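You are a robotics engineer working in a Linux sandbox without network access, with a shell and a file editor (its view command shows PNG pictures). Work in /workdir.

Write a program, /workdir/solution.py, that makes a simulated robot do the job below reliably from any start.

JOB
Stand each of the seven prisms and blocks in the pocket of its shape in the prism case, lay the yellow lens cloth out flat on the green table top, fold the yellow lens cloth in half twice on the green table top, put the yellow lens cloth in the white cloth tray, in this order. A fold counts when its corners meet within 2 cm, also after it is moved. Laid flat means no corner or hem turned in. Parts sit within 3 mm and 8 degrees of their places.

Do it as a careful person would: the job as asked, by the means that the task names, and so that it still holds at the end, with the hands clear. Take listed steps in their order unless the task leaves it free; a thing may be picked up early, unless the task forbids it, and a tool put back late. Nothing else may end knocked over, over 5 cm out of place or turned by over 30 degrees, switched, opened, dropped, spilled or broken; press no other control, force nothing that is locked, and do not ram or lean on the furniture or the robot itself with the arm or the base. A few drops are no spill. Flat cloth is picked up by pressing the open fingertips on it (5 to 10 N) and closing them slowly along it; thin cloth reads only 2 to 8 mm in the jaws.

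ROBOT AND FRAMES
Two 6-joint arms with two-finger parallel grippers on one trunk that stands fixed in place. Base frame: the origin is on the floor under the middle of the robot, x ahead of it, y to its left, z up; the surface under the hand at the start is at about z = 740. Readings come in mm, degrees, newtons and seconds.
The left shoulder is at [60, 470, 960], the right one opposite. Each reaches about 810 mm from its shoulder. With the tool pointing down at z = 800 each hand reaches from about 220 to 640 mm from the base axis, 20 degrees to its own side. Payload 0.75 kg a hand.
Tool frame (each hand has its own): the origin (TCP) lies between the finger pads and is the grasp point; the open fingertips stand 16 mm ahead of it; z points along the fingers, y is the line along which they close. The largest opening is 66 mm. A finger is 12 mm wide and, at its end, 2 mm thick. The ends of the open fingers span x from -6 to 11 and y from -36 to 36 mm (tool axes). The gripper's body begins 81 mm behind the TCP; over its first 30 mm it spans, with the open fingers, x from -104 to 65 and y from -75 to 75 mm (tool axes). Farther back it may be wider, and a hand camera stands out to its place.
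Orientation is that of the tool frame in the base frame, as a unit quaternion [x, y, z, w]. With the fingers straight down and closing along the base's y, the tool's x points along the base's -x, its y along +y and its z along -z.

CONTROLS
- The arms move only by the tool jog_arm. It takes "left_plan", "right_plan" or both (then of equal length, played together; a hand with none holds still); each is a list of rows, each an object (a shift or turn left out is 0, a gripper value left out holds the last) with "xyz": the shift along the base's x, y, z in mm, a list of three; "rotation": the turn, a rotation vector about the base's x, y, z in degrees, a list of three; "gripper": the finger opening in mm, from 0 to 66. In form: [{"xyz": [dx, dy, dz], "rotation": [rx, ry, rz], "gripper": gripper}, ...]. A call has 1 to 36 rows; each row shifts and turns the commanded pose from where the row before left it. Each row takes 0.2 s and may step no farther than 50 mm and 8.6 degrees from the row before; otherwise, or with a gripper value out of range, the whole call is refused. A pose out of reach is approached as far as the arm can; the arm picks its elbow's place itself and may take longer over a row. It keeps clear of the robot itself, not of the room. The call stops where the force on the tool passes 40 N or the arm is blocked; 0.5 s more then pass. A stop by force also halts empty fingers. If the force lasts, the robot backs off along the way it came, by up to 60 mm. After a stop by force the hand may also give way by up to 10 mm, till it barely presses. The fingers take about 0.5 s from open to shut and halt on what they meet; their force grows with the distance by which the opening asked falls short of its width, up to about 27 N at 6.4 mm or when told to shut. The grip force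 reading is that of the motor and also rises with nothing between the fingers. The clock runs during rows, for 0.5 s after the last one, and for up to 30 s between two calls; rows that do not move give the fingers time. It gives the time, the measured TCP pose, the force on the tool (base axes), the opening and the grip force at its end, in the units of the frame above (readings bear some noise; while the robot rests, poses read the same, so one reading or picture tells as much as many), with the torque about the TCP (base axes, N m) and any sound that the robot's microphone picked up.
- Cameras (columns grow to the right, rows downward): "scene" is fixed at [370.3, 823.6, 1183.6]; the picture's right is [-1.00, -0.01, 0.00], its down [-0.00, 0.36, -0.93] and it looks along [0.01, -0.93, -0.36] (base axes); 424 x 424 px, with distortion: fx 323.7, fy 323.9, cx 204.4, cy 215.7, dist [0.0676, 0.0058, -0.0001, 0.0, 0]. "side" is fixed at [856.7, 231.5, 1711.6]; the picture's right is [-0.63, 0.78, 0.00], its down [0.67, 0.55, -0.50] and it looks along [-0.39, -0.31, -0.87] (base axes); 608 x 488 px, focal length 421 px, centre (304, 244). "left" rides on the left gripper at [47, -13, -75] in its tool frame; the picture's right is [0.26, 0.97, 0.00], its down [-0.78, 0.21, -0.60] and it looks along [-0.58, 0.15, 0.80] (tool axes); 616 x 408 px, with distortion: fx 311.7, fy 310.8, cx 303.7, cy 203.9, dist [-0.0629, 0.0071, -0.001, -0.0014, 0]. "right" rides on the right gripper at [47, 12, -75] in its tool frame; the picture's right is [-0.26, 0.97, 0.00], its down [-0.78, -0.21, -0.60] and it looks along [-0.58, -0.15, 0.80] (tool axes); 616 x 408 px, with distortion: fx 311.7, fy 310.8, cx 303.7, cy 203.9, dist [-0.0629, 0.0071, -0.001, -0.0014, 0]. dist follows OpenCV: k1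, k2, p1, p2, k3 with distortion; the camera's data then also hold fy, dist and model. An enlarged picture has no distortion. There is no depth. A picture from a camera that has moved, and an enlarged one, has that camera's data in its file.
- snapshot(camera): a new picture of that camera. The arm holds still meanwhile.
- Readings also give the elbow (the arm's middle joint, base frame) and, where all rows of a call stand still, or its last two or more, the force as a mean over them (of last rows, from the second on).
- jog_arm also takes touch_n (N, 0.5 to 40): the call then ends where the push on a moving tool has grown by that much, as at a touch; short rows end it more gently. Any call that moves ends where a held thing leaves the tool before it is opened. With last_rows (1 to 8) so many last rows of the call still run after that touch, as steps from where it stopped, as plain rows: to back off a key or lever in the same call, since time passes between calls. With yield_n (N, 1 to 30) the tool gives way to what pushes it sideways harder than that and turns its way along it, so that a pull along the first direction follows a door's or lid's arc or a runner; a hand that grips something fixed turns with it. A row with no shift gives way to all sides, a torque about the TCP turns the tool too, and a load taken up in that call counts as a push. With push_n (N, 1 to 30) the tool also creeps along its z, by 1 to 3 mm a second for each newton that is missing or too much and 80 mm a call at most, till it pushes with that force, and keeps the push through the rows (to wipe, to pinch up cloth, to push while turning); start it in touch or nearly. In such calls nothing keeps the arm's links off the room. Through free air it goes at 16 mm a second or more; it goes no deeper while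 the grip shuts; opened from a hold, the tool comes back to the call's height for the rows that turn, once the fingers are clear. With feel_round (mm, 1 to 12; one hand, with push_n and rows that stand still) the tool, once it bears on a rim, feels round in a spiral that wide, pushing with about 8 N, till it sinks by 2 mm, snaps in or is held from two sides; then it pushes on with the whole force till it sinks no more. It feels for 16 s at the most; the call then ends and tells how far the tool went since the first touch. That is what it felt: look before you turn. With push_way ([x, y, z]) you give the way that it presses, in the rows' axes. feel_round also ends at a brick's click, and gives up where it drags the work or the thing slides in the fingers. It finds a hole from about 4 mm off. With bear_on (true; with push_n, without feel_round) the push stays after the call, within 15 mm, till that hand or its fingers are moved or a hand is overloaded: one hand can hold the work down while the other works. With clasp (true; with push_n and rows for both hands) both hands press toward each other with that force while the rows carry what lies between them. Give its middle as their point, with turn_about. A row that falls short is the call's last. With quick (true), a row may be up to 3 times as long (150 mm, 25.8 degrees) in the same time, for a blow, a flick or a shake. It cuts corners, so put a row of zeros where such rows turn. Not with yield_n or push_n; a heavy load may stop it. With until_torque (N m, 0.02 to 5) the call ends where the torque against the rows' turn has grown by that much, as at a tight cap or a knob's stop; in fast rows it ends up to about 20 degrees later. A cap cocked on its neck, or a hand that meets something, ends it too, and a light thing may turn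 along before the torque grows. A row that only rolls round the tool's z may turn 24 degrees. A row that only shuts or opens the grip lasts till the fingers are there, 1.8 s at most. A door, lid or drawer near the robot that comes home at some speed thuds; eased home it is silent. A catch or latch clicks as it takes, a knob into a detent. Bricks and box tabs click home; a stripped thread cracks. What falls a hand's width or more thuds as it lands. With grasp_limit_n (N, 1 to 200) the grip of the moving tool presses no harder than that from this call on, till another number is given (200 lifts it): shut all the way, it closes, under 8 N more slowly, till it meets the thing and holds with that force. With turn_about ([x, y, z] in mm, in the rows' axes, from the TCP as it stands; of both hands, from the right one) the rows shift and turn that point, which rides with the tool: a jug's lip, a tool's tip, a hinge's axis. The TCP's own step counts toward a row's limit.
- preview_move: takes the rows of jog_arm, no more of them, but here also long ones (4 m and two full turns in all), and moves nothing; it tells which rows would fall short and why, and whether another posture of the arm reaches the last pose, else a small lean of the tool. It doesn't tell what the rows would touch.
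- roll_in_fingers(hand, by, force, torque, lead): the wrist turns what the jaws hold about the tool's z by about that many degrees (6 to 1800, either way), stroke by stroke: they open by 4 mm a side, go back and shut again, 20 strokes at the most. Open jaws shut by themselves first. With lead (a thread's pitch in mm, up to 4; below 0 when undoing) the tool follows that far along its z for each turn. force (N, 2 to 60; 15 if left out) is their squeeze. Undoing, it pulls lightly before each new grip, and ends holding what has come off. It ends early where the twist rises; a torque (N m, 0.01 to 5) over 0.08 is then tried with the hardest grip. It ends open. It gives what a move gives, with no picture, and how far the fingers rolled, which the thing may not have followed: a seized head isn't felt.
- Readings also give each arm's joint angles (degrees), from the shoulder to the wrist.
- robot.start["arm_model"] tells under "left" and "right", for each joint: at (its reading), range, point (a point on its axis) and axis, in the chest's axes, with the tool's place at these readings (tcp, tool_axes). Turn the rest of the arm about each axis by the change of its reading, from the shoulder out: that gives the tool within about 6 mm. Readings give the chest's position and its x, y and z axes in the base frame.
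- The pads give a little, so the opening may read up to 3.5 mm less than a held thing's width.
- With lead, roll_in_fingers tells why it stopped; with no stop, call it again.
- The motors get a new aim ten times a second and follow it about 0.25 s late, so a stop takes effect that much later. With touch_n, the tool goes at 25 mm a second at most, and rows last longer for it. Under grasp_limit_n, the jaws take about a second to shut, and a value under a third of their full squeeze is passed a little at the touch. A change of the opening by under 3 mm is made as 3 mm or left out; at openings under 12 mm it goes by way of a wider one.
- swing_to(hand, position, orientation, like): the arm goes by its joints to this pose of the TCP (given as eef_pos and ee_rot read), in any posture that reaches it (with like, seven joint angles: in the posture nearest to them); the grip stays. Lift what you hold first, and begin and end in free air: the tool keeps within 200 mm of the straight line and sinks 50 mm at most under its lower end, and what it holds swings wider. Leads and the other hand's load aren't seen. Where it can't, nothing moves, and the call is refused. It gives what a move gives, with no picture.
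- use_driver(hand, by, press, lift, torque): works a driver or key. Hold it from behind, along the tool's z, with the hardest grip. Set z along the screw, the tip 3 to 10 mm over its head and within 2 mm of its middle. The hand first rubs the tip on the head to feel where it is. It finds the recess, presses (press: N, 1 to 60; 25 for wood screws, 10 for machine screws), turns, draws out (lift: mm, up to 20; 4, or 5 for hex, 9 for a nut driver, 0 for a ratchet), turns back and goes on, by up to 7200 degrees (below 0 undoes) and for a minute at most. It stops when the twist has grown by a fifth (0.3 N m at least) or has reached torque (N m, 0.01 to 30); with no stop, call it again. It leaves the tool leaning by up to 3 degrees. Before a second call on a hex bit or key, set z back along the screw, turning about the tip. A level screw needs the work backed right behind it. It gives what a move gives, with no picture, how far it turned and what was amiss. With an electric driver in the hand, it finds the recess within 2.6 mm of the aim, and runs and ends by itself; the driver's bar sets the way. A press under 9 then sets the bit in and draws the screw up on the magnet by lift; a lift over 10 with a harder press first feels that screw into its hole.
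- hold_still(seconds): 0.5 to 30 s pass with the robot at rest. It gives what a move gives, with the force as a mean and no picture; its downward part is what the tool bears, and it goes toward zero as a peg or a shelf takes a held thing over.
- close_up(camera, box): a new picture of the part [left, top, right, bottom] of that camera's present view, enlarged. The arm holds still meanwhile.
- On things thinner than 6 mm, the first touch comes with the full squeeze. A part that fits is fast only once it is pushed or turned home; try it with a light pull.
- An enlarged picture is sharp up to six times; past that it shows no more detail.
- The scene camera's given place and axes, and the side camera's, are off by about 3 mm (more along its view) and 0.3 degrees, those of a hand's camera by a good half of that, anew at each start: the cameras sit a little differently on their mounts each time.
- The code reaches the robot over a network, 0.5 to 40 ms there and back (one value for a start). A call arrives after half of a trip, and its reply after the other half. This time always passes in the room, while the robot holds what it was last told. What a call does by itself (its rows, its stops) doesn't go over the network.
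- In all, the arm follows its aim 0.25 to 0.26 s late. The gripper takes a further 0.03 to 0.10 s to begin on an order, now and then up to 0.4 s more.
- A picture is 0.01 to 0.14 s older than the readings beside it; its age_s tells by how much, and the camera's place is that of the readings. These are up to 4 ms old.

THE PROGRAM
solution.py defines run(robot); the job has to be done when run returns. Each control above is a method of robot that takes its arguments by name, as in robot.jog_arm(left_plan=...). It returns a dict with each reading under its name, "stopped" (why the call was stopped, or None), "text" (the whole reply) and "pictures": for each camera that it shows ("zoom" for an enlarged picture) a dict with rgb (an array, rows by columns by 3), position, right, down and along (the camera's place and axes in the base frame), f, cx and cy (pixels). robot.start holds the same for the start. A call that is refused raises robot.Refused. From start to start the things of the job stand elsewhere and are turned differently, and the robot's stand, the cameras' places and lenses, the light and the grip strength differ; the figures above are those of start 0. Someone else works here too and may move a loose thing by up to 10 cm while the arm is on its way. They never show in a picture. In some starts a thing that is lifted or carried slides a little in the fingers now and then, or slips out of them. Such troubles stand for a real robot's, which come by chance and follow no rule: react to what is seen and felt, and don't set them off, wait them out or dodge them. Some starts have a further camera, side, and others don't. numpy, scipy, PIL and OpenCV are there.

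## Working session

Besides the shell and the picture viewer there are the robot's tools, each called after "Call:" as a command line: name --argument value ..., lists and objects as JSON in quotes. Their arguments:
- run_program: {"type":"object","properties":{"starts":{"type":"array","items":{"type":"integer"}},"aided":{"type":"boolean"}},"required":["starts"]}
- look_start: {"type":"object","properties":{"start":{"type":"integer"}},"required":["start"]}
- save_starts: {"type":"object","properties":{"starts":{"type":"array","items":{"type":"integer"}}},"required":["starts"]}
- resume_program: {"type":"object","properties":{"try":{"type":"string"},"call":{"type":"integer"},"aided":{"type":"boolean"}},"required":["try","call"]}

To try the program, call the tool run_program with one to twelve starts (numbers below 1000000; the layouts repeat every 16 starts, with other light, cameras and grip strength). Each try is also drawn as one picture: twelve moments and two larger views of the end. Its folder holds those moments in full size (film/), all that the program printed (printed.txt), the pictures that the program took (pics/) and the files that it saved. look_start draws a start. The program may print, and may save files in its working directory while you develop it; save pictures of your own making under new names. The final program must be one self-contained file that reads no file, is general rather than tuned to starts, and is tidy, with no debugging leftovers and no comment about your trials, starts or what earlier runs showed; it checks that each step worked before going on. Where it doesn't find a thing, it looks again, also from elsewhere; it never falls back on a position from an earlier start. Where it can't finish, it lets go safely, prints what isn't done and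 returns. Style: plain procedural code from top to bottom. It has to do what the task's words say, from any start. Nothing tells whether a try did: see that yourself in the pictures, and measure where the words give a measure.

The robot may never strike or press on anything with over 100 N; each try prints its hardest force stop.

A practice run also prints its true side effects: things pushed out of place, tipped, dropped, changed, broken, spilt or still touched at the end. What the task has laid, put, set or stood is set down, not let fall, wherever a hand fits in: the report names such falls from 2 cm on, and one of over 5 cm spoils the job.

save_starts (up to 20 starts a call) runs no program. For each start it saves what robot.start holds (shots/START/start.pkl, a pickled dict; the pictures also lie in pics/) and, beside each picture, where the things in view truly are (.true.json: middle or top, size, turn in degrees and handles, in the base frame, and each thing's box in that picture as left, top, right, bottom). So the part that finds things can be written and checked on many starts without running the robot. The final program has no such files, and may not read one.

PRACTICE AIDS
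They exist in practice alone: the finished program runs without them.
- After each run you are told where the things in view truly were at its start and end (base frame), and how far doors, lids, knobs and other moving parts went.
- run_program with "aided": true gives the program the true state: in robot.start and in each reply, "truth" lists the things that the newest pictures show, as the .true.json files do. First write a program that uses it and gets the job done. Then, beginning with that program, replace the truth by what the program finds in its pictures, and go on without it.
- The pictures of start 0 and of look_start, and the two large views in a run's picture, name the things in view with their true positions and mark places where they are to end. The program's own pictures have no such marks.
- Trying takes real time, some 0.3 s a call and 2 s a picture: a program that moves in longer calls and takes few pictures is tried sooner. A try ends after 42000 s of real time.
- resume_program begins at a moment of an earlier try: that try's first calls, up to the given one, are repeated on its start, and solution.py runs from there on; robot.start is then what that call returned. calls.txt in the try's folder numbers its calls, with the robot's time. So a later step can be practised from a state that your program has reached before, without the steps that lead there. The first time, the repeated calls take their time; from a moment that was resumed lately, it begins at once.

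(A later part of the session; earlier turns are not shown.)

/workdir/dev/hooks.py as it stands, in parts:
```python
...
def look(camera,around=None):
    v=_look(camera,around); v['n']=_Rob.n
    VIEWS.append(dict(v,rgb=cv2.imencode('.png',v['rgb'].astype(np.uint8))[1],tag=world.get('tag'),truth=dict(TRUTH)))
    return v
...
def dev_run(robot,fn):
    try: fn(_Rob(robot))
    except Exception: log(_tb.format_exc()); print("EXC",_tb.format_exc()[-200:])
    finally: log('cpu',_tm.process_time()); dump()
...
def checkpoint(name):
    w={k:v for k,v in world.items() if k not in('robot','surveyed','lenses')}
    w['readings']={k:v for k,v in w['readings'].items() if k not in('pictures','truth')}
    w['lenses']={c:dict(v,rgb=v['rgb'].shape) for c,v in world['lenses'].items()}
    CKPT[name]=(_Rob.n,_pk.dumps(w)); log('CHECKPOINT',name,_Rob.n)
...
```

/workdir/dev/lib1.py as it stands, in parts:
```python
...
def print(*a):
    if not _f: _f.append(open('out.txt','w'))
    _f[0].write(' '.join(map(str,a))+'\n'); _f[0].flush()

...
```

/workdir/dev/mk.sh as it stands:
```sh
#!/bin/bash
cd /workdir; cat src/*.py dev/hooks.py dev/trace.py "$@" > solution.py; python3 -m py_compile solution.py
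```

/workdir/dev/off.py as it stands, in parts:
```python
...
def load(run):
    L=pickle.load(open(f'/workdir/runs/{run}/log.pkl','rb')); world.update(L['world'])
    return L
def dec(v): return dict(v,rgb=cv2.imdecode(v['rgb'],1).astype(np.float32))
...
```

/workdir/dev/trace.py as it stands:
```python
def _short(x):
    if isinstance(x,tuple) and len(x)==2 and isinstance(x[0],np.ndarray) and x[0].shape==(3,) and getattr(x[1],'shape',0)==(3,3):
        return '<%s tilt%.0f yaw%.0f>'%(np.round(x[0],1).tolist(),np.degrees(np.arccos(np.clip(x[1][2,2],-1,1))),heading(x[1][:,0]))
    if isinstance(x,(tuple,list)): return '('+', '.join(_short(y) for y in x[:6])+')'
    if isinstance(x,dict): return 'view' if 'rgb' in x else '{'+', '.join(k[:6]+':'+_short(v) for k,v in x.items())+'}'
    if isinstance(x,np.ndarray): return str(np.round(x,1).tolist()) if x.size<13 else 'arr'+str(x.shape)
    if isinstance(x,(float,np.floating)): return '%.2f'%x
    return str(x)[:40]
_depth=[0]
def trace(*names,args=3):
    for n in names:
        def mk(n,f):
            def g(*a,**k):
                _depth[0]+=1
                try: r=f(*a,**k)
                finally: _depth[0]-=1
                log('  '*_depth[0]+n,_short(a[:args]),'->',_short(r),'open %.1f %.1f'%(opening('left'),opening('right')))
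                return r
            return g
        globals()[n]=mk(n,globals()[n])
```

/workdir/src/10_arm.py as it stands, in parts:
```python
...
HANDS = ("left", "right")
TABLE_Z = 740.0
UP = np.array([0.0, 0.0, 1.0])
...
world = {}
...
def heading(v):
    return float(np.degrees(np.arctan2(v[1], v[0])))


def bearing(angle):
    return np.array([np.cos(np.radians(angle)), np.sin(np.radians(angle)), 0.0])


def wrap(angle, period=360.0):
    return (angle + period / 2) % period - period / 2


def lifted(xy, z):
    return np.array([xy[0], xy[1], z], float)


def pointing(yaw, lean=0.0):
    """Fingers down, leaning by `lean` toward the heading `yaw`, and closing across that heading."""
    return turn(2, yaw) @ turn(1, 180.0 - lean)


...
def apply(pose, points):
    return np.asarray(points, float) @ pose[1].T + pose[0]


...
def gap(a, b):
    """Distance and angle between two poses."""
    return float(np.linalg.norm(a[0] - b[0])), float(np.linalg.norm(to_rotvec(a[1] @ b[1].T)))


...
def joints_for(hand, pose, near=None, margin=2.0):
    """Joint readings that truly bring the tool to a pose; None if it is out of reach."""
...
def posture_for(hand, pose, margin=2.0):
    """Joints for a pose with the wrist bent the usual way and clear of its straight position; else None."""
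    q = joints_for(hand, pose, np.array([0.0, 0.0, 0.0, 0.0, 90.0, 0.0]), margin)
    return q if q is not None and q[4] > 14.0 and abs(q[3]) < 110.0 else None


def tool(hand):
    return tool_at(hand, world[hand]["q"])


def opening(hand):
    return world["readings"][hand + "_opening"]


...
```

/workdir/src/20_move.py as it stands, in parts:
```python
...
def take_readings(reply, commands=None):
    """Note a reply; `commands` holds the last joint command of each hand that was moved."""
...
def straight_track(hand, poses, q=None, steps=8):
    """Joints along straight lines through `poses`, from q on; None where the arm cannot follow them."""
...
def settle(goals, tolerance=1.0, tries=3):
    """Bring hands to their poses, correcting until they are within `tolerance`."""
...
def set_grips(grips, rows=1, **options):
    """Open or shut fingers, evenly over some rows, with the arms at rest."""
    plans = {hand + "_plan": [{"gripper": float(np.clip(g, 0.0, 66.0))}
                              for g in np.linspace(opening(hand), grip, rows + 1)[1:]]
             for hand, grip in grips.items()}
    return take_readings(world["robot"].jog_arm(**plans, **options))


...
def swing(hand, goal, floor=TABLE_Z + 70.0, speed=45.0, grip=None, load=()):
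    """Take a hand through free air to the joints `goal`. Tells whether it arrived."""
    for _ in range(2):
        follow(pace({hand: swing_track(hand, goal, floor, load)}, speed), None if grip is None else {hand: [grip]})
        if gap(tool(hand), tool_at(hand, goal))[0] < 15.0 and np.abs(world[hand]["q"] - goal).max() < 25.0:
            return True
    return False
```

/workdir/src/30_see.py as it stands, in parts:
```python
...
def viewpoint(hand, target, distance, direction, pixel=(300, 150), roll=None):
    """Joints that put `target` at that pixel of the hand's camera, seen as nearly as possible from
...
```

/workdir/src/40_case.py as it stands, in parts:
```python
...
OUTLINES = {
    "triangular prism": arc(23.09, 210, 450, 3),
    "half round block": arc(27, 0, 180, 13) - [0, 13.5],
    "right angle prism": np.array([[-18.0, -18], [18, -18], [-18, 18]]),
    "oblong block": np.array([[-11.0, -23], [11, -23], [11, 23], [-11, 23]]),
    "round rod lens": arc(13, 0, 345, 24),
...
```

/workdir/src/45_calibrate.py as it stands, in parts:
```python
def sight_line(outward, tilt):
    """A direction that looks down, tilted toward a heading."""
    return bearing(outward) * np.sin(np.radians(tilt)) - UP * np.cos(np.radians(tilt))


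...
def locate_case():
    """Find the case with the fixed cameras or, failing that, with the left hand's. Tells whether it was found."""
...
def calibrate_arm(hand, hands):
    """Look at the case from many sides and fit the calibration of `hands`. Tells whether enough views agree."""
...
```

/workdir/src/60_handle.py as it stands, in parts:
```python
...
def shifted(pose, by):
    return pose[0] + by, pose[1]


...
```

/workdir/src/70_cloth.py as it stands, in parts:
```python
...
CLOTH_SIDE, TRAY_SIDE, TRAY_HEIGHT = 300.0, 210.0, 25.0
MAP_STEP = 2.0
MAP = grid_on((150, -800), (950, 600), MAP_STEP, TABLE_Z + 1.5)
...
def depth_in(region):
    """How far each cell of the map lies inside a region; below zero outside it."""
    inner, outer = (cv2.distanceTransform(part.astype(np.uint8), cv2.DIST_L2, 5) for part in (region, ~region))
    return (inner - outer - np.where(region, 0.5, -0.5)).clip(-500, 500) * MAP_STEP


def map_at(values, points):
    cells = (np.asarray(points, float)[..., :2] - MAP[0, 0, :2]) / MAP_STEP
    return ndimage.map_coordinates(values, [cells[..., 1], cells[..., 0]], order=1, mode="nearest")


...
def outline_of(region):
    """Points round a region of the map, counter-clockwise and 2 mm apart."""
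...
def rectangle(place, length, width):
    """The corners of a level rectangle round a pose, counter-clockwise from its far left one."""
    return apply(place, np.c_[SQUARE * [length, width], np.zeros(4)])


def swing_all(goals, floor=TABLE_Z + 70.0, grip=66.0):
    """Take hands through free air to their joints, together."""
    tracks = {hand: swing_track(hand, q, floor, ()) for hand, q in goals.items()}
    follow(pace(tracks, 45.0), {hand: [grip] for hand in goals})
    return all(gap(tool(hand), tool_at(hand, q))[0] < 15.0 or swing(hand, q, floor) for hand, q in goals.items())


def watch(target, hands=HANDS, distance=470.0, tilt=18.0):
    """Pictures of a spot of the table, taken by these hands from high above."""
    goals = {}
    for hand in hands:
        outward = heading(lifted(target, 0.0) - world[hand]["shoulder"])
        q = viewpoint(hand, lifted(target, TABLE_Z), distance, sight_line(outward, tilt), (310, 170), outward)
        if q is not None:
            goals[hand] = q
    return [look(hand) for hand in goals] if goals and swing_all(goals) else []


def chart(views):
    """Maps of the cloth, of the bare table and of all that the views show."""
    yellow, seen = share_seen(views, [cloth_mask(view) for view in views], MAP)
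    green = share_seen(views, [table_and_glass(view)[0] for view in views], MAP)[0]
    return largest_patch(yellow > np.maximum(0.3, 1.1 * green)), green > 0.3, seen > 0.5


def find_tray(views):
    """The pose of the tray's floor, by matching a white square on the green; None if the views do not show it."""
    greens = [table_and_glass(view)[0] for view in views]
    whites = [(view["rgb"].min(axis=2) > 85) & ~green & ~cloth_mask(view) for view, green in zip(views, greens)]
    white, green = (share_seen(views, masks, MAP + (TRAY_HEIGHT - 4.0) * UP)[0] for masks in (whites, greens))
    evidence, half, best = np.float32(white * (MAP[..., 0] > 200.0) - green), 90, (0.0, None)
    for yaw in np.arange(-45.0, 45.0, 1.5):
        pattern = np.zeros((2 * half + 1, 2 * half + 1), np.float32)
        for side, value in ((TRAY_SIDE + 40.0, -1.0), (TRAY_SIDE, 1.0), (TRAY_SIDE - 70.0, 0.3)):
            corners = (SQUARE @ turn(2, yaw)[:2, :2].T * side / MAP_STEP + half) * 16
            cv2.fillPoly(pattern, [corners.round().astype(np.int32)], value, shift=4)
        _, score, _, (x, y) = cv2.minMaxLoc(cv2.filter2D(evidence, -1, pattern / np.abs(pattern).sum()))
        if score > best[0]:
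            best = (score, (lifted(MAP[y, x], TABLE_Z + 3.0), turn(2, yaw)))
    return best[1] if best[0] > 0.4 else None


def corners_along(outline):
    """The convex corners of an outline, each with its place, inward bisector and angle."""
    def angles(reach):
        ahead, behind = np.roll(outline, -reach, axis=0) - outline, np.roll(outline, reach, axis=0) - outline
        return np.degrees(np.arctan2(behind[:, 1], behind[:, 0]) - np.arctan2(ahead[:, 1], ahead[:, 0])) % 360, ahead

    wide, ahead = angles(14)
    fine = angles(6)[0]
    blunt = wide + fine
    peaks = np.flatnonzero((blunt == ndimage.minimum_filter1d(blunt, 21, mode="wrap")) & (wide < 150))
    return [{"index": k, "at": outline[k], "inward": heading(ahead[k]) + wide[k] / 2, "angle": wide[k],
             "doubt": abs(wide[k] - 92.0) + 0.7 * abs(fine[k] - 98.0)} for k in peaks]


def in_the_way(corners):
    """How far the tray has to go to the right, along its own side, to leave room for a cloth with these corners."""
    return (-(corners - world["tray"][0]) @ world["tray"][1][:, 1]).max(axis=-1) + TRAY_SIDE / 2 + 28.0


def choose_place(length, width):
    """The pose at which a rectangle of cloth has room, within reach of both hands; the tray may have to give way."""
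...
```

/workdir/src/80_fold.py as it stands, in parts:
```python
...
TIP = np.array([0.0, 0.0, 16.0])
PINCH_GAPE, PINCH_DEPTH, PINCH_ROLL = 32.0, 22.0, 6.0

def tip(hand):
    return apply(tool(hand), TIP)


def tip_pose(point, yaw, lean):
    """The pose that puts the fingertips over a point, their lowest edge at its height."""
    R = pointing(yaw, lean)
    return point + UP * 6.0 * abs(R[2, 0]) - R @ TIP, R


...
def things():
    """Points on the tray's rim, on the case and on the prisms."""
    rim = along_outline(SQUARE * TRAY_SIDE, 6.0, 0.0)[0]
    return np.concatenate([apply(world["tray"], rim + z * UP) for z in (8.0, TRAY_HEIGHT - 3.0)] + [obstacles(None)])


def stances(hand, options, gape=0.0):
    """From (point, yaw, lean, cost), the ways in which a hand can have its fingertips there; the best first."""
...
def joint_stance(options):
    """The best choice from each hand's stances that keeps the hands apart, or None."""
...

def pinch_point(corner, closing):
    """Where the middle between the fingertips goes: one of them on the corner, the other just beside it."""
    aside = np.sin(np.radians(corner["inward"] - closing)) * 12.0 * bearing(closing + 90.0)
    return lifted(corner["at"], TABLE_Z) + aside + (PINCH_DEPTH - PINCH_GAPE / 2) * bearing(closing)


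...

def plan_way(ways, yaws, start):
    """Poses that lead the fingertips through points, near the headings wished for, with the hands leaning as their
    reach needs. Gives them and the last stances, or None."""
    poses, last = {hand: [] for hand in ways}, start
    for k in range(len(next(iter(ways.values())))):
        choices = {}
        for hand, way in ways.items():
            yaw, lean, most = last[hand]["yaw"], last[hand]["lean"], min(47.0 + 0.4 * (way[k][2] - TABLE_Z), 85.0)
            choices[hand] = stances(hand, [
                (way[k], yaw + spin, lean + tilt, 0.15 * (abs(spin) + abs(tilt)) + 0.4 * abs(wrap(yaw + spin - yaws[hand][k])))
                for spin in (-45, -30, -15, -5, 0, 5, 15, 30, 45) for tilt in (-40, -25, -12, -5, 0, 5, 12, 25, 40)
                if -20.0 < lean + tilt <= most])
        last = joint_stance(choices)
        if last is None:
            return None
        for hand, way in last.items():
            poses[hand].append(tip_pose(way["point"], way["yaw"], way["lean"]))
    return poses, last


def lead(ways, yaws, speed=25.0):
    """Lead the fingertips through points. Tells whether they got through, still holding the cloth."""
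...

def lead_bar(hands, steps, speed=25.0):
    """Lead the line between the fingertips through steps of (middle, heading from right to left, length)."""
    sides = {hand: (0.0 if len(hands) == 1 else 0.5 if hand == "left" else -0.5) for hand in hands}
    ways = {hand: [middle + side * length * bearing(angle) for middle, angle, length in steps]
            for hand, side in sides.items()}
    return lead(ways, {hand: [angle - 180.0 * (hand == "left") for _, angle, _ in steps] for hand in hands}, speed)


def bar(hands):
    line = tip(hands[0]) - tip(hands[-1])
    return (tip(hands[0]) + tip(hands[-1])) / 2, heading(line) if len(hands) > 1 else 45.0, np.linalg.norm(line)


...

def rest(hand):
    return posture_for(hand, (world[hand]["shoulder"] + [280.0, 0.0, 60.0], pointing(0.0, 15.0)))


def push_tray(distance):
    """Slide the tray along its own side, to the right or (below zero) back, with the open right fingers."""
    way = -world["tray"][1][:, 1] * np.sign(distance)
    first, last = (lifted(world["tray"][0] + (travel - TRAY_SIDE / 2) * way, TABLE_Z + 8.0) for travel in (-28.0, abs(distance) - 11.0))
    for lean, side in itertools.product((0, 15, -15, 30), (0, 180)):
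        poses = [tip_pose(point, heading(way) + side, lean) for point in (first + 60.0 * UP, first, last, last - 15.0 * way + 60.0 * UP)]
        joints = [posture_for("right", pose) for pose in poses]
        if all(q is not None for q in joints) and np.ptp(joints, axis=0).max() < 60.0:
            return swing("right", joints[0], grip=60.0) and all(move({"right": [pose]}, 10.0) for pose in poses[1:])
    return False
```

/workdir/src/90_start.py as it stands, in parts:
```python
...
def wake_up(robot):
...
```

```bash
cd /workdir && python3 - <<'E'
s=open('src/70_cloth.py').read()
a=s.index('def watch('); b=s.index('def chart(')
s=s[:a]+'''def rest(hand):
    return posture_for(hand, (world[hand]["shoulder"] + [280.0, 0.0, 60.0], pointing(0.0, 15.0)))


def watch(spot, distance=510.0):
    """Pictures of a spot of the table from high above, taken by the hands that are near enough."""
    target, goals = lifted(spot, TABLE_Z), {}
    reach = {hand: np.linalg.norm((target - world[hand]["shoulder"])[:2]) for hand in HANDS}
    near = [hand for hand in HANDS if reach[hand] <= max(770.0, min(reach.values()))]
    for hand in near:
        outward = heading(target - world[hand]["shoulder"])
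        goals[hand] = viewpoint(hand, target, distance, sight_line(outward, 18.0), (305, 95 + 50 * len(near)), outward)
    near = [hand for hand in near if goals[hand] is not None]
    swing_all({hand: goals[hand] if hand in near else rest(hand) for hand in HANDS})
    return [look(hand) for hand in near]


'''+s[b:]
a=s.index('def find_tray(')
s=s[:a]+'''def see_cloth():
    """The cloth's outline, from as many views as it takes to see all of it; None if it is nowhere on the table."""
    views, spot, outline = [], world["cloth"], None
    elsewhere = [(450, -50), (520, -380), (520, 250), (680, -250), (420, -600), (420, 550)]
    for _ in range(7):
        views += watch(spot)
        cloth, _, seen = chart(views)
        if cloth.sum() * MAP_STEP ** 2 < 5000.0:
            spot = elsewhere[0]
            elsewhere = elsewhere[1:] + [spot]
            continue
        outline, world["cloth"] = outline_of(cloth), MAP[cloth].mean(axis=0)
        cut = outline[map_at(depth_in(seen), outline) < 3.0]
        if len(cut) < 3:
            break
        spot = cut[np.linalg.norm(cut - spot[:2], axis=1).argmax()]
    return outline


def area_of(outline):
    return cv2.contourArea(outline.astype(np.float32))


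def four_corners(outline, out):
    """An outline's corners as a rectangle's, counter-clockwise from the far left one as seen along the heading `out`."""
    yaw = out + wrap(cv2.minAreaRect(outline.astype(np.float32))[2] - out, 90.0)
    return [{"at": outline[(outline @ bearing(yaw + angle)[:2]).argmax()], "inward": yaw + angle + 180.0, "angle": 90.0}
            for angle in (45.0, 135.0, 225.0, 315.0)]


def shape_of(outline, corners):
    """The lengths of the left, near, right and far side between four corners, and how far the outline strays from them."""
    points = np.array([corner["at"] for corner in corners])
    stray = max(abs(cv2.pointPolygonTest(points.astype(np.float32), point, True)) for point in outline.tolist())
    return np.linalg.norm(np.roll(points, -1, axis=0) - points, axis=1), stray


'''+s[a:]
s=s.replace('"angle": wide[k],\n','"angle": wide[k],\n').replace('{"index": k, "at"','{"at"')
open('src/70_cloth.py','w').write(s)

s=open('src/80_fold.py').read()
s=s.replace("PINCH_GAPE, PINCH_DEPTH, PINCH_ROLL = 32.0, 22.0, 6.0","PINCH_GAPE, PINCH_DEPTH, PINCH_TAB = 32.0, 23.0, 18.0")
s=s.replace('''    """The pose that puts the fingertips over a point, their lowest edge at its height."""
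    R = pointing(yaw, lean)
    return point + UP * 6.0 * abs(R[2, 0]) - R @ TIP, R
''','''    """The pose that puts the lower part of the fingertips on a point."""
    R = pointing(yaw, lean)
    return point + UP * 6.0 * abs(R[2, 0]) + np.clip(lean / 6.0, -4.0, 4.0) * bearing(yaw) - R @ TIP, R
''')
a=s.index('def pinch_point('); b=s.index('def plan_way(')
s=s[:a]+'''def pinch_point(corner, yaw):
    """Where the middle between the open fingertips goes: one of them on the corner, the other just beside it."""
    closing = corner["inward"] + wrap(yaw + 90.0 - corner["inward"], 180.0)
    aside = np.sin(np.radians(corner["inward"] - closing)) * 7.0 * bearing(closing + 90.0)
    return lifted(corner["at"], TABLE_Z) + aside + (corner.get("depth", PINCH_DEPTH) - PINCH_GAPE / 2) * bearing(closing)


def hover_joints(hand, way):
    """Joints that hold a hand over its stance, so that its camera has the spot in plain view; None out of reach."""
    for back, rise in ((35.0, 70.0), (15.0, 55.0), (0.0, 40.0)):
        point = way["point"] + rise * UP - (back + 0.85 * rise * np.tan(np.radians(way["lean"]))) * bearing(way["yaw"])
        q = joints_for(hand, tip_pose(point, way["yaw"], way["lean"]), way["q"], 0.5)
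        if q is not None:
            return q
    return None


def pinch_stances(hand, corner, penalty=lambda yaw: 0.0):
    """Stances for pinching a corner; `penalty` weighs the hand's heading."""
    options = []
    for off, side, lean in itertools.product(range(-45, 46, 15), (-90, 90), (0, 15, 30, 40, 47)):
        yaw = wrap(corner["inward"] + off + side)
        options.append((pinch_point(corner, yaw), yaw, lean, 0.1 * abs(off) + penalty(yaw)))
    ways = [dict(way, corner=corner, hover=hover_joints(hand, way)) for way in stances(hand, options, PINCH_GAPE)[:25]]
    return [way for way in ways if way["hover"] is not None]


def has_cloth(hand):
    return 0.8 < opening(hand) < 14.0


def sharpened(corner, view):
    """A corner as a close view shows it; None if the cloth's outline is not there."""
    cloth, _, seen = chart([view])
    outline = outline_of(cloth) if cloth.any() else np.zeros((0, 2))
    outline = outline[(np.linalg.norm(outline - corner["at"], axis=1) < 28.0) & (map_at(depth_in(seen), outline) > 3.0)]
    if len(outline) < 8:
        return None
    away = np.linalg.norm(outline - corner["at"], axis=1)
    depth = outline @ bearing(corner["inward"])[:2] + 0.2 * away if corner["angle"] < 140.0 else away
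    return dict(corner, at=outline[depth.argmin()])


def inspect(chosen):
    """Take the hands over their stances, and give the corners as seen from there; None if one is not found."""
    swing_all({hand: way["hover"] for hand, way in chosen.items()}, TABLE_Z + 65.0)
    corners = {hand: sharpened(way["corner"], look(hand)) for hand, way in chosen.items()}
    return None if None in corners.values() else corners


def press_and_close(chosen):
    """Press the open fingertips on the cloth's corners and close them slowly."""
    def poses(height):
        return {hand: tip_pose(way["point"] + height * UP, way["yaw"], way["lean"]) for hand, way in chosen.items()}

    high = {hand: shifted(pose, -0.5 * chosen[hand]["lean"] * bearing(chosen[hand]["yaw"])) for hand, pose in poses(42.0).items()}
    move({hand: [high[hand], pose] for hand, pose in poses(12.0).items()}, 15.0, {hand: PINCH_GAPE for hand in chosen})
    settle(poses(7.0), 1.5, 2)
    if max(gap(tool(hand), pose)[0] for hand, pose in poses(7.0).items()) > 15.0:
        return
    move({hand: [pose] for hand, pose in poses(-3.0).items()}, 4.0)
    rows = [{"gripper": float(g)} for g in np.r_[[PINCH_GAPE] * 2, np.linspace(PINCH_GAPE, 0.0, 8)[1:], 0.0]]
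    take_readings(world["robot"].jog_arm(push_n=7.0, push_way=[0, 0, -1], **{hand + "_plan": rows for hand in chosen}))
    if world["readings"]["stopped"]:
        set_grips({hand: 0.0 for hand in chosen})


def release(hands, gape=24.0):
    """Open the fingers a little and lift them off the cloth."""
    set_grips({hand: gape for hand in hands}, 3)
    move({hand: [shifted(tool(hand), 25.0 * UP - 25.0 * tool(hand)[1][:, 2])] for hand in hands}, 10.0)


def pinch(chosen):
    """Pinch up the cloth at these stances, deeper where a hand misses. Tells whether all hands have got it."""
    empty = dict(chosen)
    for deeper in (0.0, 3.0, 8.0):
        corners = inspect(empty)
        if corners is None:
            break
        for hand, way in empty.items():
            way["corner"] = dict(corners[hand], depth=corners[hand].get("depth", PINCH_DEPTH) + deeper)
            way["point"] = pinch_point(way["corner"], way["yaw"])
            world[hand]["stance"] = way
        press_and_close(empty)
        empty = {hand: way for hand, way in empty.items() if not has_cloth(hand) or opening(hand) < 1.25}
        if not empty:
            return True
        release(empty)
    if len(empty) < len(chosen):
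        release([hand for hand in chosen if hand not in empty])
    return False


'''+s[b:]
a=s.index('def lead_bar('); b=s.index('def push_tray(')
s=s[:a]+'''def bar():
    """Middle, heading from right to left, and length of the line between the fingertips of both hands."""
    line = tip("left") - tip("right")
    return (tip("left") + tip("right")) / 2, heading(line), np.linalg.norm(line)


def lead_bar(steps, speed=25.0):
    """Lead the line between the fingertips through steps like those of bar(); the hands turn with it."""
    ways = {hand: [middle + side * length * bearing(angle) for middle, angle, length in steps]
            for hand, side in zip(HANDS, (0.5, -0.5))}
    return lead(ways, {hand: [angle + world[hand]["to bar"] for _, angle, _ in steps] for hand in HANDS}, speed)


def stretch(middle, angle, length, most):
    """Draw the hands apart till the cloth holds them back. Gives the length at which it is just taut."""
    while length < most and lead_bar([(middle, angle, length + 12.0)], 10.0):
        length += 12.0
        taut = bar()[2]
        if taut < length - 7.0:
            lead_bar([(middle, angle, 2 * taut - length - 8.0)], 10.0)
            return taut - 8.0
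    return length


def draping(end, out, hang):
    """The fingertips' way down that trails a hanging cloth onto the table, to lie from `end` along `out`."""
    steps = np.array([(1.34, 1.2), (1.22, 1.03), (0.97, 0.88), (0.6, 0.55), (0.25, 0.2), (0.08, 0.04), (0.0, 0.0)])
    return [np.maximum(end + hang * (x * out + z * UP) + 7.0 * UP, [205.0, -np.inf, 0.0]) for x, z in steps]


def lay_down(end, out, hang, most=0.0):
    """Lift the cloth by both hands, draw it taut up to the length `most`, and trail it onto the table.

    Gives the distance between the hands, or None if it went wrong.
    """
    (middle, angle, length), across, way = bar(), heading(out) + 90.0, draping(end, out, hang)
    for hand in HANDS:
        world[hand]["to bar"] = world[hand]["stance"]["yaw"] - angle
    top = lifted(end + 0.7 * hang * out, way[0][2])
    rise = [(lifted(middle + t * (top - middle), TABLE_Z + z * (top[2] - TABLE_Z)), angle + t * wrap(across - angle),
             length - 6.0) for t, z in ((0.0, 0.15), (0.05, 0.4), (0.2, 0.7), (0.45, 0.9), (0.7, 1.0), (1.0, 1.0))]
    if not lead_bar(rise):
        return None
    length = stretch(top, across, length - 6.0, most)
    return length if lead_bar([(point, across, length) for point in way]) else None


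def trail(hand, end, out, hang):
    """Lift the cloth by one hand till it hangs free, and trail it down as a strip. Tells whether it went well."""
    first, way = tip(hand), draping(end, out, hang)
    rise = [lifted(first + t * (way[0] - first), TABLE_Z + z * (way[0][2] - TABLE_Z))
            for t, z in ((0.0, 0.13), (0.0, 0.4), (0.1, 0.65), (0.3, 0.9), (0.7, 1.0))]
    return lead({hand: rise + way}, {hand: [heading(end - world[hand]["shoulder"])] * len(rise + way)})


def free_lane(hand, place):
    """End and direction of a strip of the table on which one hand can trail the cloth."""
    blocked, best = cKDTree(things()[:, :2][things()[:, 0] > 200.0]), (np.inf, None)
    for angle, aside in itertools.product(range(-60, 61, 10), range(-120, 121, 30)):
        out, end = bearing(angle), apply(place, [-CLOTH_SIDE / 2 + 30.0, aside, 0.0])
        room = blocked.query((end + np.outer(np.arange(0, 451, 25), out))[:, :2])[0].min()
        reach = np.linalg.norm((end + 480.0 * out - world[hand]["shoulder"])[:2])
        cost = (130.0 - room).clip(0) + 0.5 * max(0.0, reach - 680.0) + 0.2 * abs((end + 150.0 * out)[1])
        best = min(best, (cost, (end, out)), key=lambda option: option[0])
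    return best[1]


def put_down(place):
    """Set down whatever the hands still hold, and let go of it."""
    holding = [hand for hand in HANDS if has_cloth(hand)]
    if holding and tip(holding[-1])[2] > TABLE_Z + 30.0:
        hand = holding[-1]
        other = HANDS[hand == "left"]
        release([other], 66.0)
        swing(other, rest(other))
        if not trail(hand, *free_lane(hand, place), 360.0) and has_cloth(hand):
            swing(hand, stances(hand, [(place[0] + 20.0 * UP, heading(place[0] - world[hand]["shoulder"]), lean, 0.0)
                                       for lean in (0, 15, 30, 45)])[0]["q"], TABLE_Z + 200.0, 25.0)
        holding = [hand]
    if holding:
        release(holding)


def fold_over(corners):
    """Fold the far half of the cloth onto the near half. Tells whether the hands got through with it."""
    out = bearing(corners[0]["inward"] + 135.0)

    def square(yaw):
        return 0.6 * abs(wrap(yaw + 90.0 - heading(out), 180.0))

    near, far = (joint_stance({hand: pinch_stances(hand, corners[k], square) for hand, k in zip(HANDS, pair)})
                 for pair in ((1, 2), (0, 3)))
    goals = near and far and inspect(near)
    if not goals or not pinch(far):
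        return False
    ways, aside = {}, np.cross(UP, out)
    for hand, way in far.items():
        first = way["point"] + tip(hand) - apply(tip_pose(way["point"], way["yaw"], way["lean"]), TIP)
        inset = (first - lifted(way["corner"]["at"], 0.0)) @ aside * aside
        last = lifted(goals[hand]["at"], TABLE_Z) + inset + (way["corner"]["depth"] - PINCH_DEPTH + PINCH_TAB) * out
        ways[hand] = [lifted(first + t * (last - first), TABLE_Z + z) for t, z in (
            (0.07, 25), (0.25, 70), (0.45, 115), (0.55, 115), (0.75, 70), (0.92, 28), (1.0, 9))]
    for part in (slice(0, 1), slice(1, 6), slice(6, 7)):
        if not lead({hand: way[part] for hand, way in ways.items()}, {hand: [far[hand]["yaw"]] * 7 for hand in far}, 18.0):
            return False
    settle({hand: tip_pose(*(world[hand]["stance"][key] for key in ("point", "yaw", "lean"))) for hand in HANDS}, 1.5, 2)
    release(HANDS)
    return True


'''+s[b:]
open('src/80_fold.py','w').write(s)
E
cat > dev/cl.py <<'E'
trace('calibrate_arm','pinch','press_and_close','lay_down','stretch','push_tray','trail','fold_over',args=0)
def TC(): return np.array(TRUTH['yellow lens cloth']['own_corners'])
def own():
    t=TRUTH.get('yellow lens cloth'); return t and (np.array(t['own_corners']).astype(int).tolist(),t['lies_open'],t['top_z'])
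_pw=plan_way
def plan_way(*a):
    r=_pw(*a)
    if r is None: log('NO PLAN',_short(list(a[0].values())[0]))
    return r
_sc=see_cloth
def see_cloth():
    world['tag']='watch'; o=_sc(); world['tag']=None
    if o is not None:
        sides,stray=shape_of(o,four_corners(o,0.)); log('SEE area',area_of(o)/9e4,sides.round(),stray,own())
    return o
_insp=inspect
def inspect(ch):
    world['tag']='hover'; r=_insp(ch); world['tag']=None
    log(' inspect',{h[0]:(w['corner']['at'].round().tolist(),r and r[h]['at'].round().tolist(),round(w['yaw']),w['lean'],round(w['cost'])) for h,w in ch.items()}); return r
_rel=release
def release(hands,gape=24.):
    hs=[h for h in hands if has_cloth(h)]
    if hs and 'yellow lens cloth' in TRUTH:
        world['tag']='held'; [look(h) for h in hs]; world['tag']=None; T=TC()
        log(' HELD',{h[0]:(tip(h).round().tolist(),opening(h),[(k,(T[k]-tip(h)).round().tolist()) for k in range(4) if np.linalg.norm(T[k]-tip(h))<60]) for h in hs})
    return _rel(hands,gape)
def prepare(robot):
    wake_up(robot); locate_case(); swing('right',rest('right'),grip=66.)
    calibrate_arm('left',['left']); swing('left',rest('left')); calibrate_arm('right',['left','right'])
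    for n in OUTLINES:
        if n in TRUTH: world['loose'][n]=(np.array(TRUTH[n]['centre']),np.eye(3))
    world['tag']='survey'; views=watch(np.array([420,-350,0]))+watch(np.array([420,30,0])); world['tag']=None
    world['tray']=world['tray at first']=find_tray(views); log('tray',_short(world['tray']),TRUTH['white cloth tray']['centre'],TRUTH['white cloth tray']['yaw'])
    cloth,green,seen=chart(views); world['free']=ndimage.binary_closing(green|cloth|~seen,np.ones((3,3)))
    world['place']=choose_place(300,300); need=in_the_way(rectangle(world['place'],300,300)); log('place',_short(world['place']),need)
    world['cloth']=MAP[cloth].mean(axis=0)
    if need>0:
        swing('left',rest('left')); push_tray(need+5); world['tray']=find_tray(watch(world['tray'][0]-need*world['tray'][1][:,1])); log('tray',_short(world['tray']))
    checkpoint('cal')
E
cat > src/85_spread.py <<'E'


# ---------------------------------------------------------------- spreading and folding the cloth

def lies_flat(outline):
    sides, stray = shape_of(outline, four_corners(outline, 0.0))
    return sides.min() > 0.95 * CLOTH_SIDE and area_of(outline) > 0.95 * CLOTH_SIDE ** 2 and stray < 9.0


def pairs_along(outline, corners):
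    """Pairs of spots on an outline that may be neighbouring corners of the cloth, with their doubt; the best first."""
    pairs = []
    for first in sorted(corners, key=lambda corner: corner["doubt"])[:4]:
        within = np.linalg.norm(outline - first["at"], axis=1) < CLOTH_SIDE - 10.0
        on_edge = [{"at": outline[k], "inward": heading(outline[(k + 8) % len(outline)] - outline[k - 8]) + 90.0,
                    "angle": 180.0, "doubt": 65.0} for k in np.flatnonzero(within != np.roll(within, 1))]
        for second in corners + on_edge:
            span = np.linalg.norm(first["at"] - second["at"])
            if 185.0 < span < 345.0 and first["doubt"] < min(second["doubt"], 35.0):
                doubt = first["doubt"] + min(second["doubt"], 60.0) + 0.12 * max(0.0, 295.0 - span) + 0.8 * max(0.0, span - 308.0)
                pairs.append((doubt + first["tried"] + second.get("tried", 0.0), first, second))
    return sorted(pairs, key=lambda pair: pair[0])


def trailing(outline, left, right):
    """1 if the cloth lies beyond the line between two spots, as the robot sees it; -1 if it lies before it."""
    return 1.0 if (outline.mean(axis=0) - right["at"]) @ bearing(heading(left["at"] - right["at"]) - 90.0)[:2] > 0 else -1.0


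def turned_stances(pair, end, across):
    """Stances for both hands on a pair of spots that suit them also when the pair has been turned to lie round `end`."""
    line = pair[0]["at"] - pair[1]["at"]
    options = {}
    for hand, corner, side in zip(HANDS, pair, (0.5, -0.5)):
        outward = heading(end + side * np.linalg.norm(line) * bearing(across) - world[hand]["shoulder"]) - across + heading(line)
        options[hand] = pinch_stances(hand, corner, lambda yaw: 0.25 * max(0.0, abs(wrap(yaw - outward)) - 45.0))
    return joint_stance(options)


def spreading_hold(outline, corners, place):
    """The stances from which the cloth is likeliest to open: of both hands, or else of one; None if there are none."""
    best, across = (130.0, None), heading(place[1][:, 1])
    if area_of(outline) > 0.27 * CLOTH_SIDE ** 2 or np.linalg.norm(np.ptp(outline, axis=0)) > 380.0:
        for doubt, *pair in pairs_along(outline, corners)[:5]:
            for left, right in (pair, pair[::-1]):
                swivel = abs(wrap(heading(left["at"] - right["at"]) - across))
                if swivel < 125.0 and doubt < best[0]:
                    end = place[0] - trailing(outline, left, right) * CLOTH_SIDE / 2 * place[1][:, 0]
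                    chosen = turned_stances((left, right), end, across)
                    if chosen:
                        cost = doubt + 0.1 * swivel + 0.2 * sum(way["cost"] for way in chosen.values())
                        best = min(best, (cost, chosen), key=lambda option: option[0])
    if best[1] is None:
        for corner, hand in itertools.product(corners, HANDS):
            for way in pinch_stances(hand, corner)[:1]:
                cost = corner["doubt"] + corner["tried"] + 0.3 * way["cost"] - 1e3
                best = min(best, (cost, {hand: way}), key=lambda option: option[0])
    return best[1]


def spread_cloth():
    """Lay the cloth out flat, by hanging it from spots ever nearer to two of its corners. Gives its outline, or None."""
    place, tried, tail_way = world["place"], [], None
    for _ in range(24):
        outline = see_cloth()
        if outline is None or lies_flat(outline):
            return outline
        checkpoint("w%d" % _)
        corners = corners_along(outline)
        for corner in corners:
            if tail_way is not None and (corner["at"] - outline) .dot(tail_way[:2]).min() > -6.0:
                corner["doubt"] = 0.3 * min(corner["doubt"], 30.0)
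            corner["tried"] = 30.0 * sum(np.linalg.norm(corner["at"] - spot[:2]) < 45.0 for spot in tried)
        chosen = spreading_hold(outline, corners, place)
        log("CHOSE", chosen and {h: (w["corner"]["at"].round().tolist(), round(w["corner"]["doubt"])) for h, w in chosen.items()})
        if chosen is None:
            return None
        for hand in HANDS:
            if hand not in chosen:
                swing(hand, rest(hand))
        if not pinch(chosen):
            tried += [way["corner"]["at"] for way in chosen.values()]
            continue
        if len(chosen) == 1:
            end, out = free_lane(*chosen, place)
            tail_way = out if trail(*chosen, end, out, 360.0) else None
            tried = []
        else:
            out = place[1][:, 0] * trailing(outline, *(way["corner"] for way in chosen.values()))
            tail_way = out if lay_down(place[0] - (CLOTH_SIDE / 2 - 13.0) * out, out, 290.0, 370.0) else None
            tried = [tip(hand) for hand in HANDS]
        put_down(place)
        world["cloth"] = place[0]
    return None
E
cat > dev/e27.py <<'E'
def main(robot):
    prepare(robot)
    o=spread_cloth(); checkpoint('flat')
    if o is None: return
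    fold_over(four_corners(o,heading(world['place'][1][:,0]))); put_down(world['place']); o=see_cloth(); checkpoint('fold1')
def run(robot): dev_run(robot,main)
E
sed -i 's/for _ in range(24):/for _ in range(9):/' src/85_spread.py; dev/mk.sh dev/cl.py dev/e27.py
cat > dev/t15.py <<'E'
exec(open('/workdir/dev/off.py').read())
def log(*a): print(*a)
for s in (7,12,13):
    L=load('025_start%d'%s); world['readings']={'left_opening':66,'right_opening':66}
    vs=[v for v in L['views'] if v['tag']=='watch']; groups={}
    for v in vs: groups.setdefault(v['n']-(1 if any(w['n']==v['n']-1 for w in vs) else 0),[]).append(v)
    for n,g in groups.items():
        t=time.time(); o=outline_of(chart([dec(v) for v in g])[0]); cs=corners_along(o)
        for c in cs: c['tried']=0
        ch=spreading_hold(o,cs,world['place']); place=world['place']; res=None
        if ch:
            for h,w in ch.items(): world[h]['q']=w['q']; world[h]['stance']=w
            def move(goals,speed=0,*a,**k):
                tr={h:straight_track(h,p) for h,p in goals.items()}
                if any(x is None for x in tr.values()): print('no track'); return False
                for h in tr: world[h]['q']=tr[h][-1]
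                return True
            has_cloth=lambda h:True
            if len(ch)==1: res=trail(*ch,*free_lane(*ch,place),360.)
            else:
                out=place[1][:,0]*trailing(o,*(w['corner'] for w in ch.values())); res=(out[0].round(),lay_down(place[0]-137*out,out,290.,290.))
        print(s,n,lies_flat(o),ch and {h:(w['corner']['at'].round().tolist(),round(w['yaw']),w['lean'],round(w['cost'])) for h,w in ch.items()},res,round(time.time()-t,1))
E
python3 dev/t15.py
```

```text
7 56 False {'right': ([658.0, -331.0], 52, 15, 4)} True 0.6
7 71 False {'left': ([297.0, -70.0], -23, 15, 1), 'right': ([533.0, -88.0], 90, 15, 4)} (np.float64(1.0), np.float64(291.0838938129317)) 1.4
7 93 False {'left': ([255.0, 78.0], -131, 15, 8), 'right': ([252.0, -223.0], 143, 15, 28)} (np.float64(1.0), None) 0.9
7 107 False {'left': ([320.0, 117.0], -29, 0, 5), 'right': ([306.0, -227.0], 51, 0, 12)} (np.float64(1.0), np.float64(324.5407800586399)) 1.1
7 121 False {'left': ([354.0, 61.0], -63, 0, 4), 'right': ([309.0, -226.0], 39, 0, 11)} (np.float64(-1.0), None) 0.7
7 136 False {'left': ([463.0, 115.0], 0, 15, 1), 'right': ([606.0, -86.0], 56, 30, 11)} (np.float64(-1.0), None) 0.8
7 159 False {'left': ([529.0, 36.0], -52, 15, 9), 'right': ([476.0, -244.0], 34, 0, 5)} (np.float64(-1.0), None) 0.7
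12 44 False {'right': ([714.0, -419.0], 37, 30, 9)} True 0.7
12 58 False {'left': ([308.0, 158.0], -18, 0, 4), 'right': ([519.0, -104.0], 54, 15, 1)} (np.float64(-1.0), None) 0.7
12 82 False {'left': ([431.0, 279.0], -116, 0, 15), 'right': ([502.0, -2.0], 23, 30, 13)} (np.float64(1.0), np.float64(297.2212180842201)) 1.3
12 90 False {'left': ([430.0, 281.0], -118, 0, 15), 'right': ([497.0, 0.0], 9, 30, 17)} (np.float64(1.0), np.float64(298.5887230795267)) 1.2
12 106 False {'left': ([278.0, 155.0], 27, 0, 4), 'right': ([447.0, -76.0], 48, 15, 6)} (np.float64(1.0), np.float64(300.9273116649023)) 1.7
12 128 False {'left': ([244.0, 218.0], -148, 15, 46), 'right': ([420.0, 51.0], 62, 15, 3)} (np.float64(-1.0), None) 0.5
12 148 False {'left': ([485.0, 219.0], -40, 0, 4), 'right': ([499.0, -56.0], 43, 15, 0)} (np.float64(-1.0), None) 0.7
13 44 False {'right': ([692.0, -415.0], 11, 15, 5)} True 0.6
13 57 False {'right': ([578.0, -184.0], 26, 15, 1)} True 0.6
13 70 False {'right': ([578.0, -187.0], 32, 15, 0)} True 0.6
13 83 False {'right': ([601.0, -191.0], 11, 15, 1)} True 0.6
13 98 False {'left': ([307.0, 163.0], 30, 15, 4), 'right': ([554.0, 13.0], 82, 47, 14)} (np.float64(-1.0), None) 0.4
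13 112 False {'left': ([300.0, 143.0], 46, 0, 7), 'right': ([559.0, 13.0], 69, 40, 18)} (np.float64(-1.0), None) 0.4
13 131 False {'left': ([536.0, -5.0], -67, 30, 10), 'right': ([290.0, -85.0], -14, 15, 6)} (np.float64(-1.0), None) 0.6
```

```bash
cd /workdir && cat > dev/t16.py <<'E'
exec(open('/workdir/dev/off.py').read())
L=load('025_start7'); world['readings']={'left_opening':66,'right_opening':66}
for p in [(205,65,1095),(334,65,1095),(205,65,1045),(256,65,1002),(205,200,1095),(250,200,1095)]:
    w=stances('left',[(np.array(p,float),y,l,0) for y in range(-180,180,30) for l in (0,15,30,45,60,75)])
    print(p,[(x['yaw'],x['lean'],round(x['cost'])) for x in w[:14]],len(w))
E
python3 dev/t16.py; sed -n '/^def plan_way/,/^def lead(/p' src/80_fold.py
```

```text
(205, 65, 1095) [(-60, 15, 0), (-90, 15, 1), (-30, 15, 1), (-120, 15, 1), (0, 15, 1), (-150, 15, 2), (30, 15, 2), (30, 0, 4), (0, 0, 4), (-30, 0, 4), (-60, 0, 4), (-90, 0, 4), (-120, 0, 4), (-150, 0, 4)] 49
(334, 65, 1095) [(-60, 15, 0), (-30, 15, 1), (-90, 15, 1), (0, 15, 1), (-60, 30, 4), (-30, 30, 5), (-90, 30, 6), (-120, 15, 6), (0, 30, 6), (-120, 30, 7), (-60, 45, 8), (-30, 45, 11), (-90, 45, 11), (0, 45, 12)] 30
(205, 65, 1045) [(-60, 15, 0), (-90, 15, 1), (-30, 15, 1), (-120, 15, 1), (0, 15, 1), (-150, 15, 2), (30, 15, 3), (30, 0, 4), (0, 0, 4), (-30, 0, 4), (-60, 0, 4), (-90, 0, 4), (-120, 0, 4), (-150, 0, 4)] 53
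(256, 65, 1002) [(-60, 15, 0), (-90, 15, 1), (-30, 15, 1), (0, 15, 1), (30, 15, 1), (-120, 15, 1), (-150, 15, 2), (30, 0, 4), (0, 0, 4), (-30, 0, 4), (-60, 0, 4), (-90, 0, 4), (-120, 0, 4), (-150, 0, 4)] 50
(205, 200, 1095) [(-60, 15, 0), (-30, 15, 1), (-90, 15, 1), (0, 15, 1), (30, 15, 1), (-120, 15, 1), (-150, 15, 2), (-60, 30, 4), (30, 0, 4), (0, 0, 4), (-30, 0, 4), (-60, 0, 4), (-90, 0, 4), (-120, 0, 4)] 51
(250, 200, 1095) [(-60, 15, 0), (-30, 15, 1), (-90, 15, 1), (0, 15, 1), (30, 15, 1), (-120, 15, 2), (-150, 15, 2), (30, 0, 4), (0, 0, 4), (-30, 0, 4), (-60, 0, 4), (-90, 0, 4), (-120, 0, 4), (-150, 0, 4)] 53
def plan_way(ways, yaws, start):
    """Poses that lead the fingertips through points, near the headings wished for, with the hands leaning as their
    reach needs. Gives them and the last stances, or None."""
    poses, last = {hand: [] for hand in ways}, start
    for k in range(len(next(iter(ways.values())))):
        choices = {}
        for hand, way in ways.items():
            yaw, lean, most = last[hand]["yaw"], last[hand]["lean"], min(47.0 + 0.4 * (way[k][2] - TABLE_Z), 85.0)
            choices[hand] = stances(hand, [
                (way[k], yaw + spin, lean + tilt, 0.15 * (abs(spin) + abs(tilt)) + 0.4 * abs(wrap(yaw + spin - yaws[hand][k])))
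                for spin in (-45, -30, -15, -5, 0, 5, 15, 30, 45) for tilt in (-40, -25, -12, -5, 0, 5, 12, 25, 40)
                if -20.0 < lean + tilt <= most])
        last = joint_stance(choices)
        if last is None:
            return None
        for hand, way in last.items():
            poses[hand].append(tip_pose(way["point"], way["yaw"], way["lean"]))
    return poses, last


def lead(ways, yaws, speed=25.0):
```

```bash
cd /workdir && python3 - <<'E'
s=open('src/80_fold.py').read()
s=s.replace("def lay_down(end, out, hang, most=0.0):","def lay_down(end, out, across, hang, most=0.0):")
s=s.replace("(middle, angle, length), across, way = bar(), heading(out) + 90.0, draping(end, out, hang)","(middle, angle, length), way = bar(), draping(end, out, hang)")
open('src/80_fold.py','w').write(s)
s=open('src/85_spread.py').read()
s=s.replace("* out, out, 290.0, 370.0)","* out, out, heading(place[1][:, 1]), 290.0, 370.0)")
open('src/85_spread.py','w').write(s)
E
sed -i 's/out,out,290.,290./out,out,heading(place[1][:,1]),290.,290./' dev/t15.py; python3 dev/t15.py | grep -c "None)"; python3 dev/t15.py | grep "None)"; dev/mk.sh dev/cl.py dev/e27.py
```

```text
1
7 93 False {'left': ([255.0, 78.0], -131, 15, 8), 'right': ([252.0, -223.0], 143, 15, 28)} (np.float64(1.0), None) 0.8
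```

```bash
cd /workdir && python3 - <<'E'
s=open('src/80_fold.py').read()
s=s.replace("for spin in (-45, -30, -15, -5, 0, 5, 15, 30, 45) for tilt in (-40, -25, -12, -5, 0, 5, 12, 25, 40)","for spin in (-80, -50, -30, -15, -5, 0, 5, 15, 30, 50, 80) for tilt in (-40, -25, -10, 0, 10, 25, 40)")
s=s.replace("if -20.0 < lean + tilt <= most])","if -20.0 < lean + tilt <= most + 10.0])").replace("(way[k], yaw + spin, lean + tilt, 0.15","(way[k], yaw + spin, min(lean + tilt, most), 0.15")
open('src/80_fold.py','w').write(s)
E
python3 dev/t15.py | grep "None)"; dev/mk.sh dev/cl.py dev/e27.py
```

```text
7 93 False {'left': ([255.0, 78.0], -131, 15, 8), 'right': ([252.0, -223.0], 143, 15, 28)} (np.float64(1.0), None) 0.9
```

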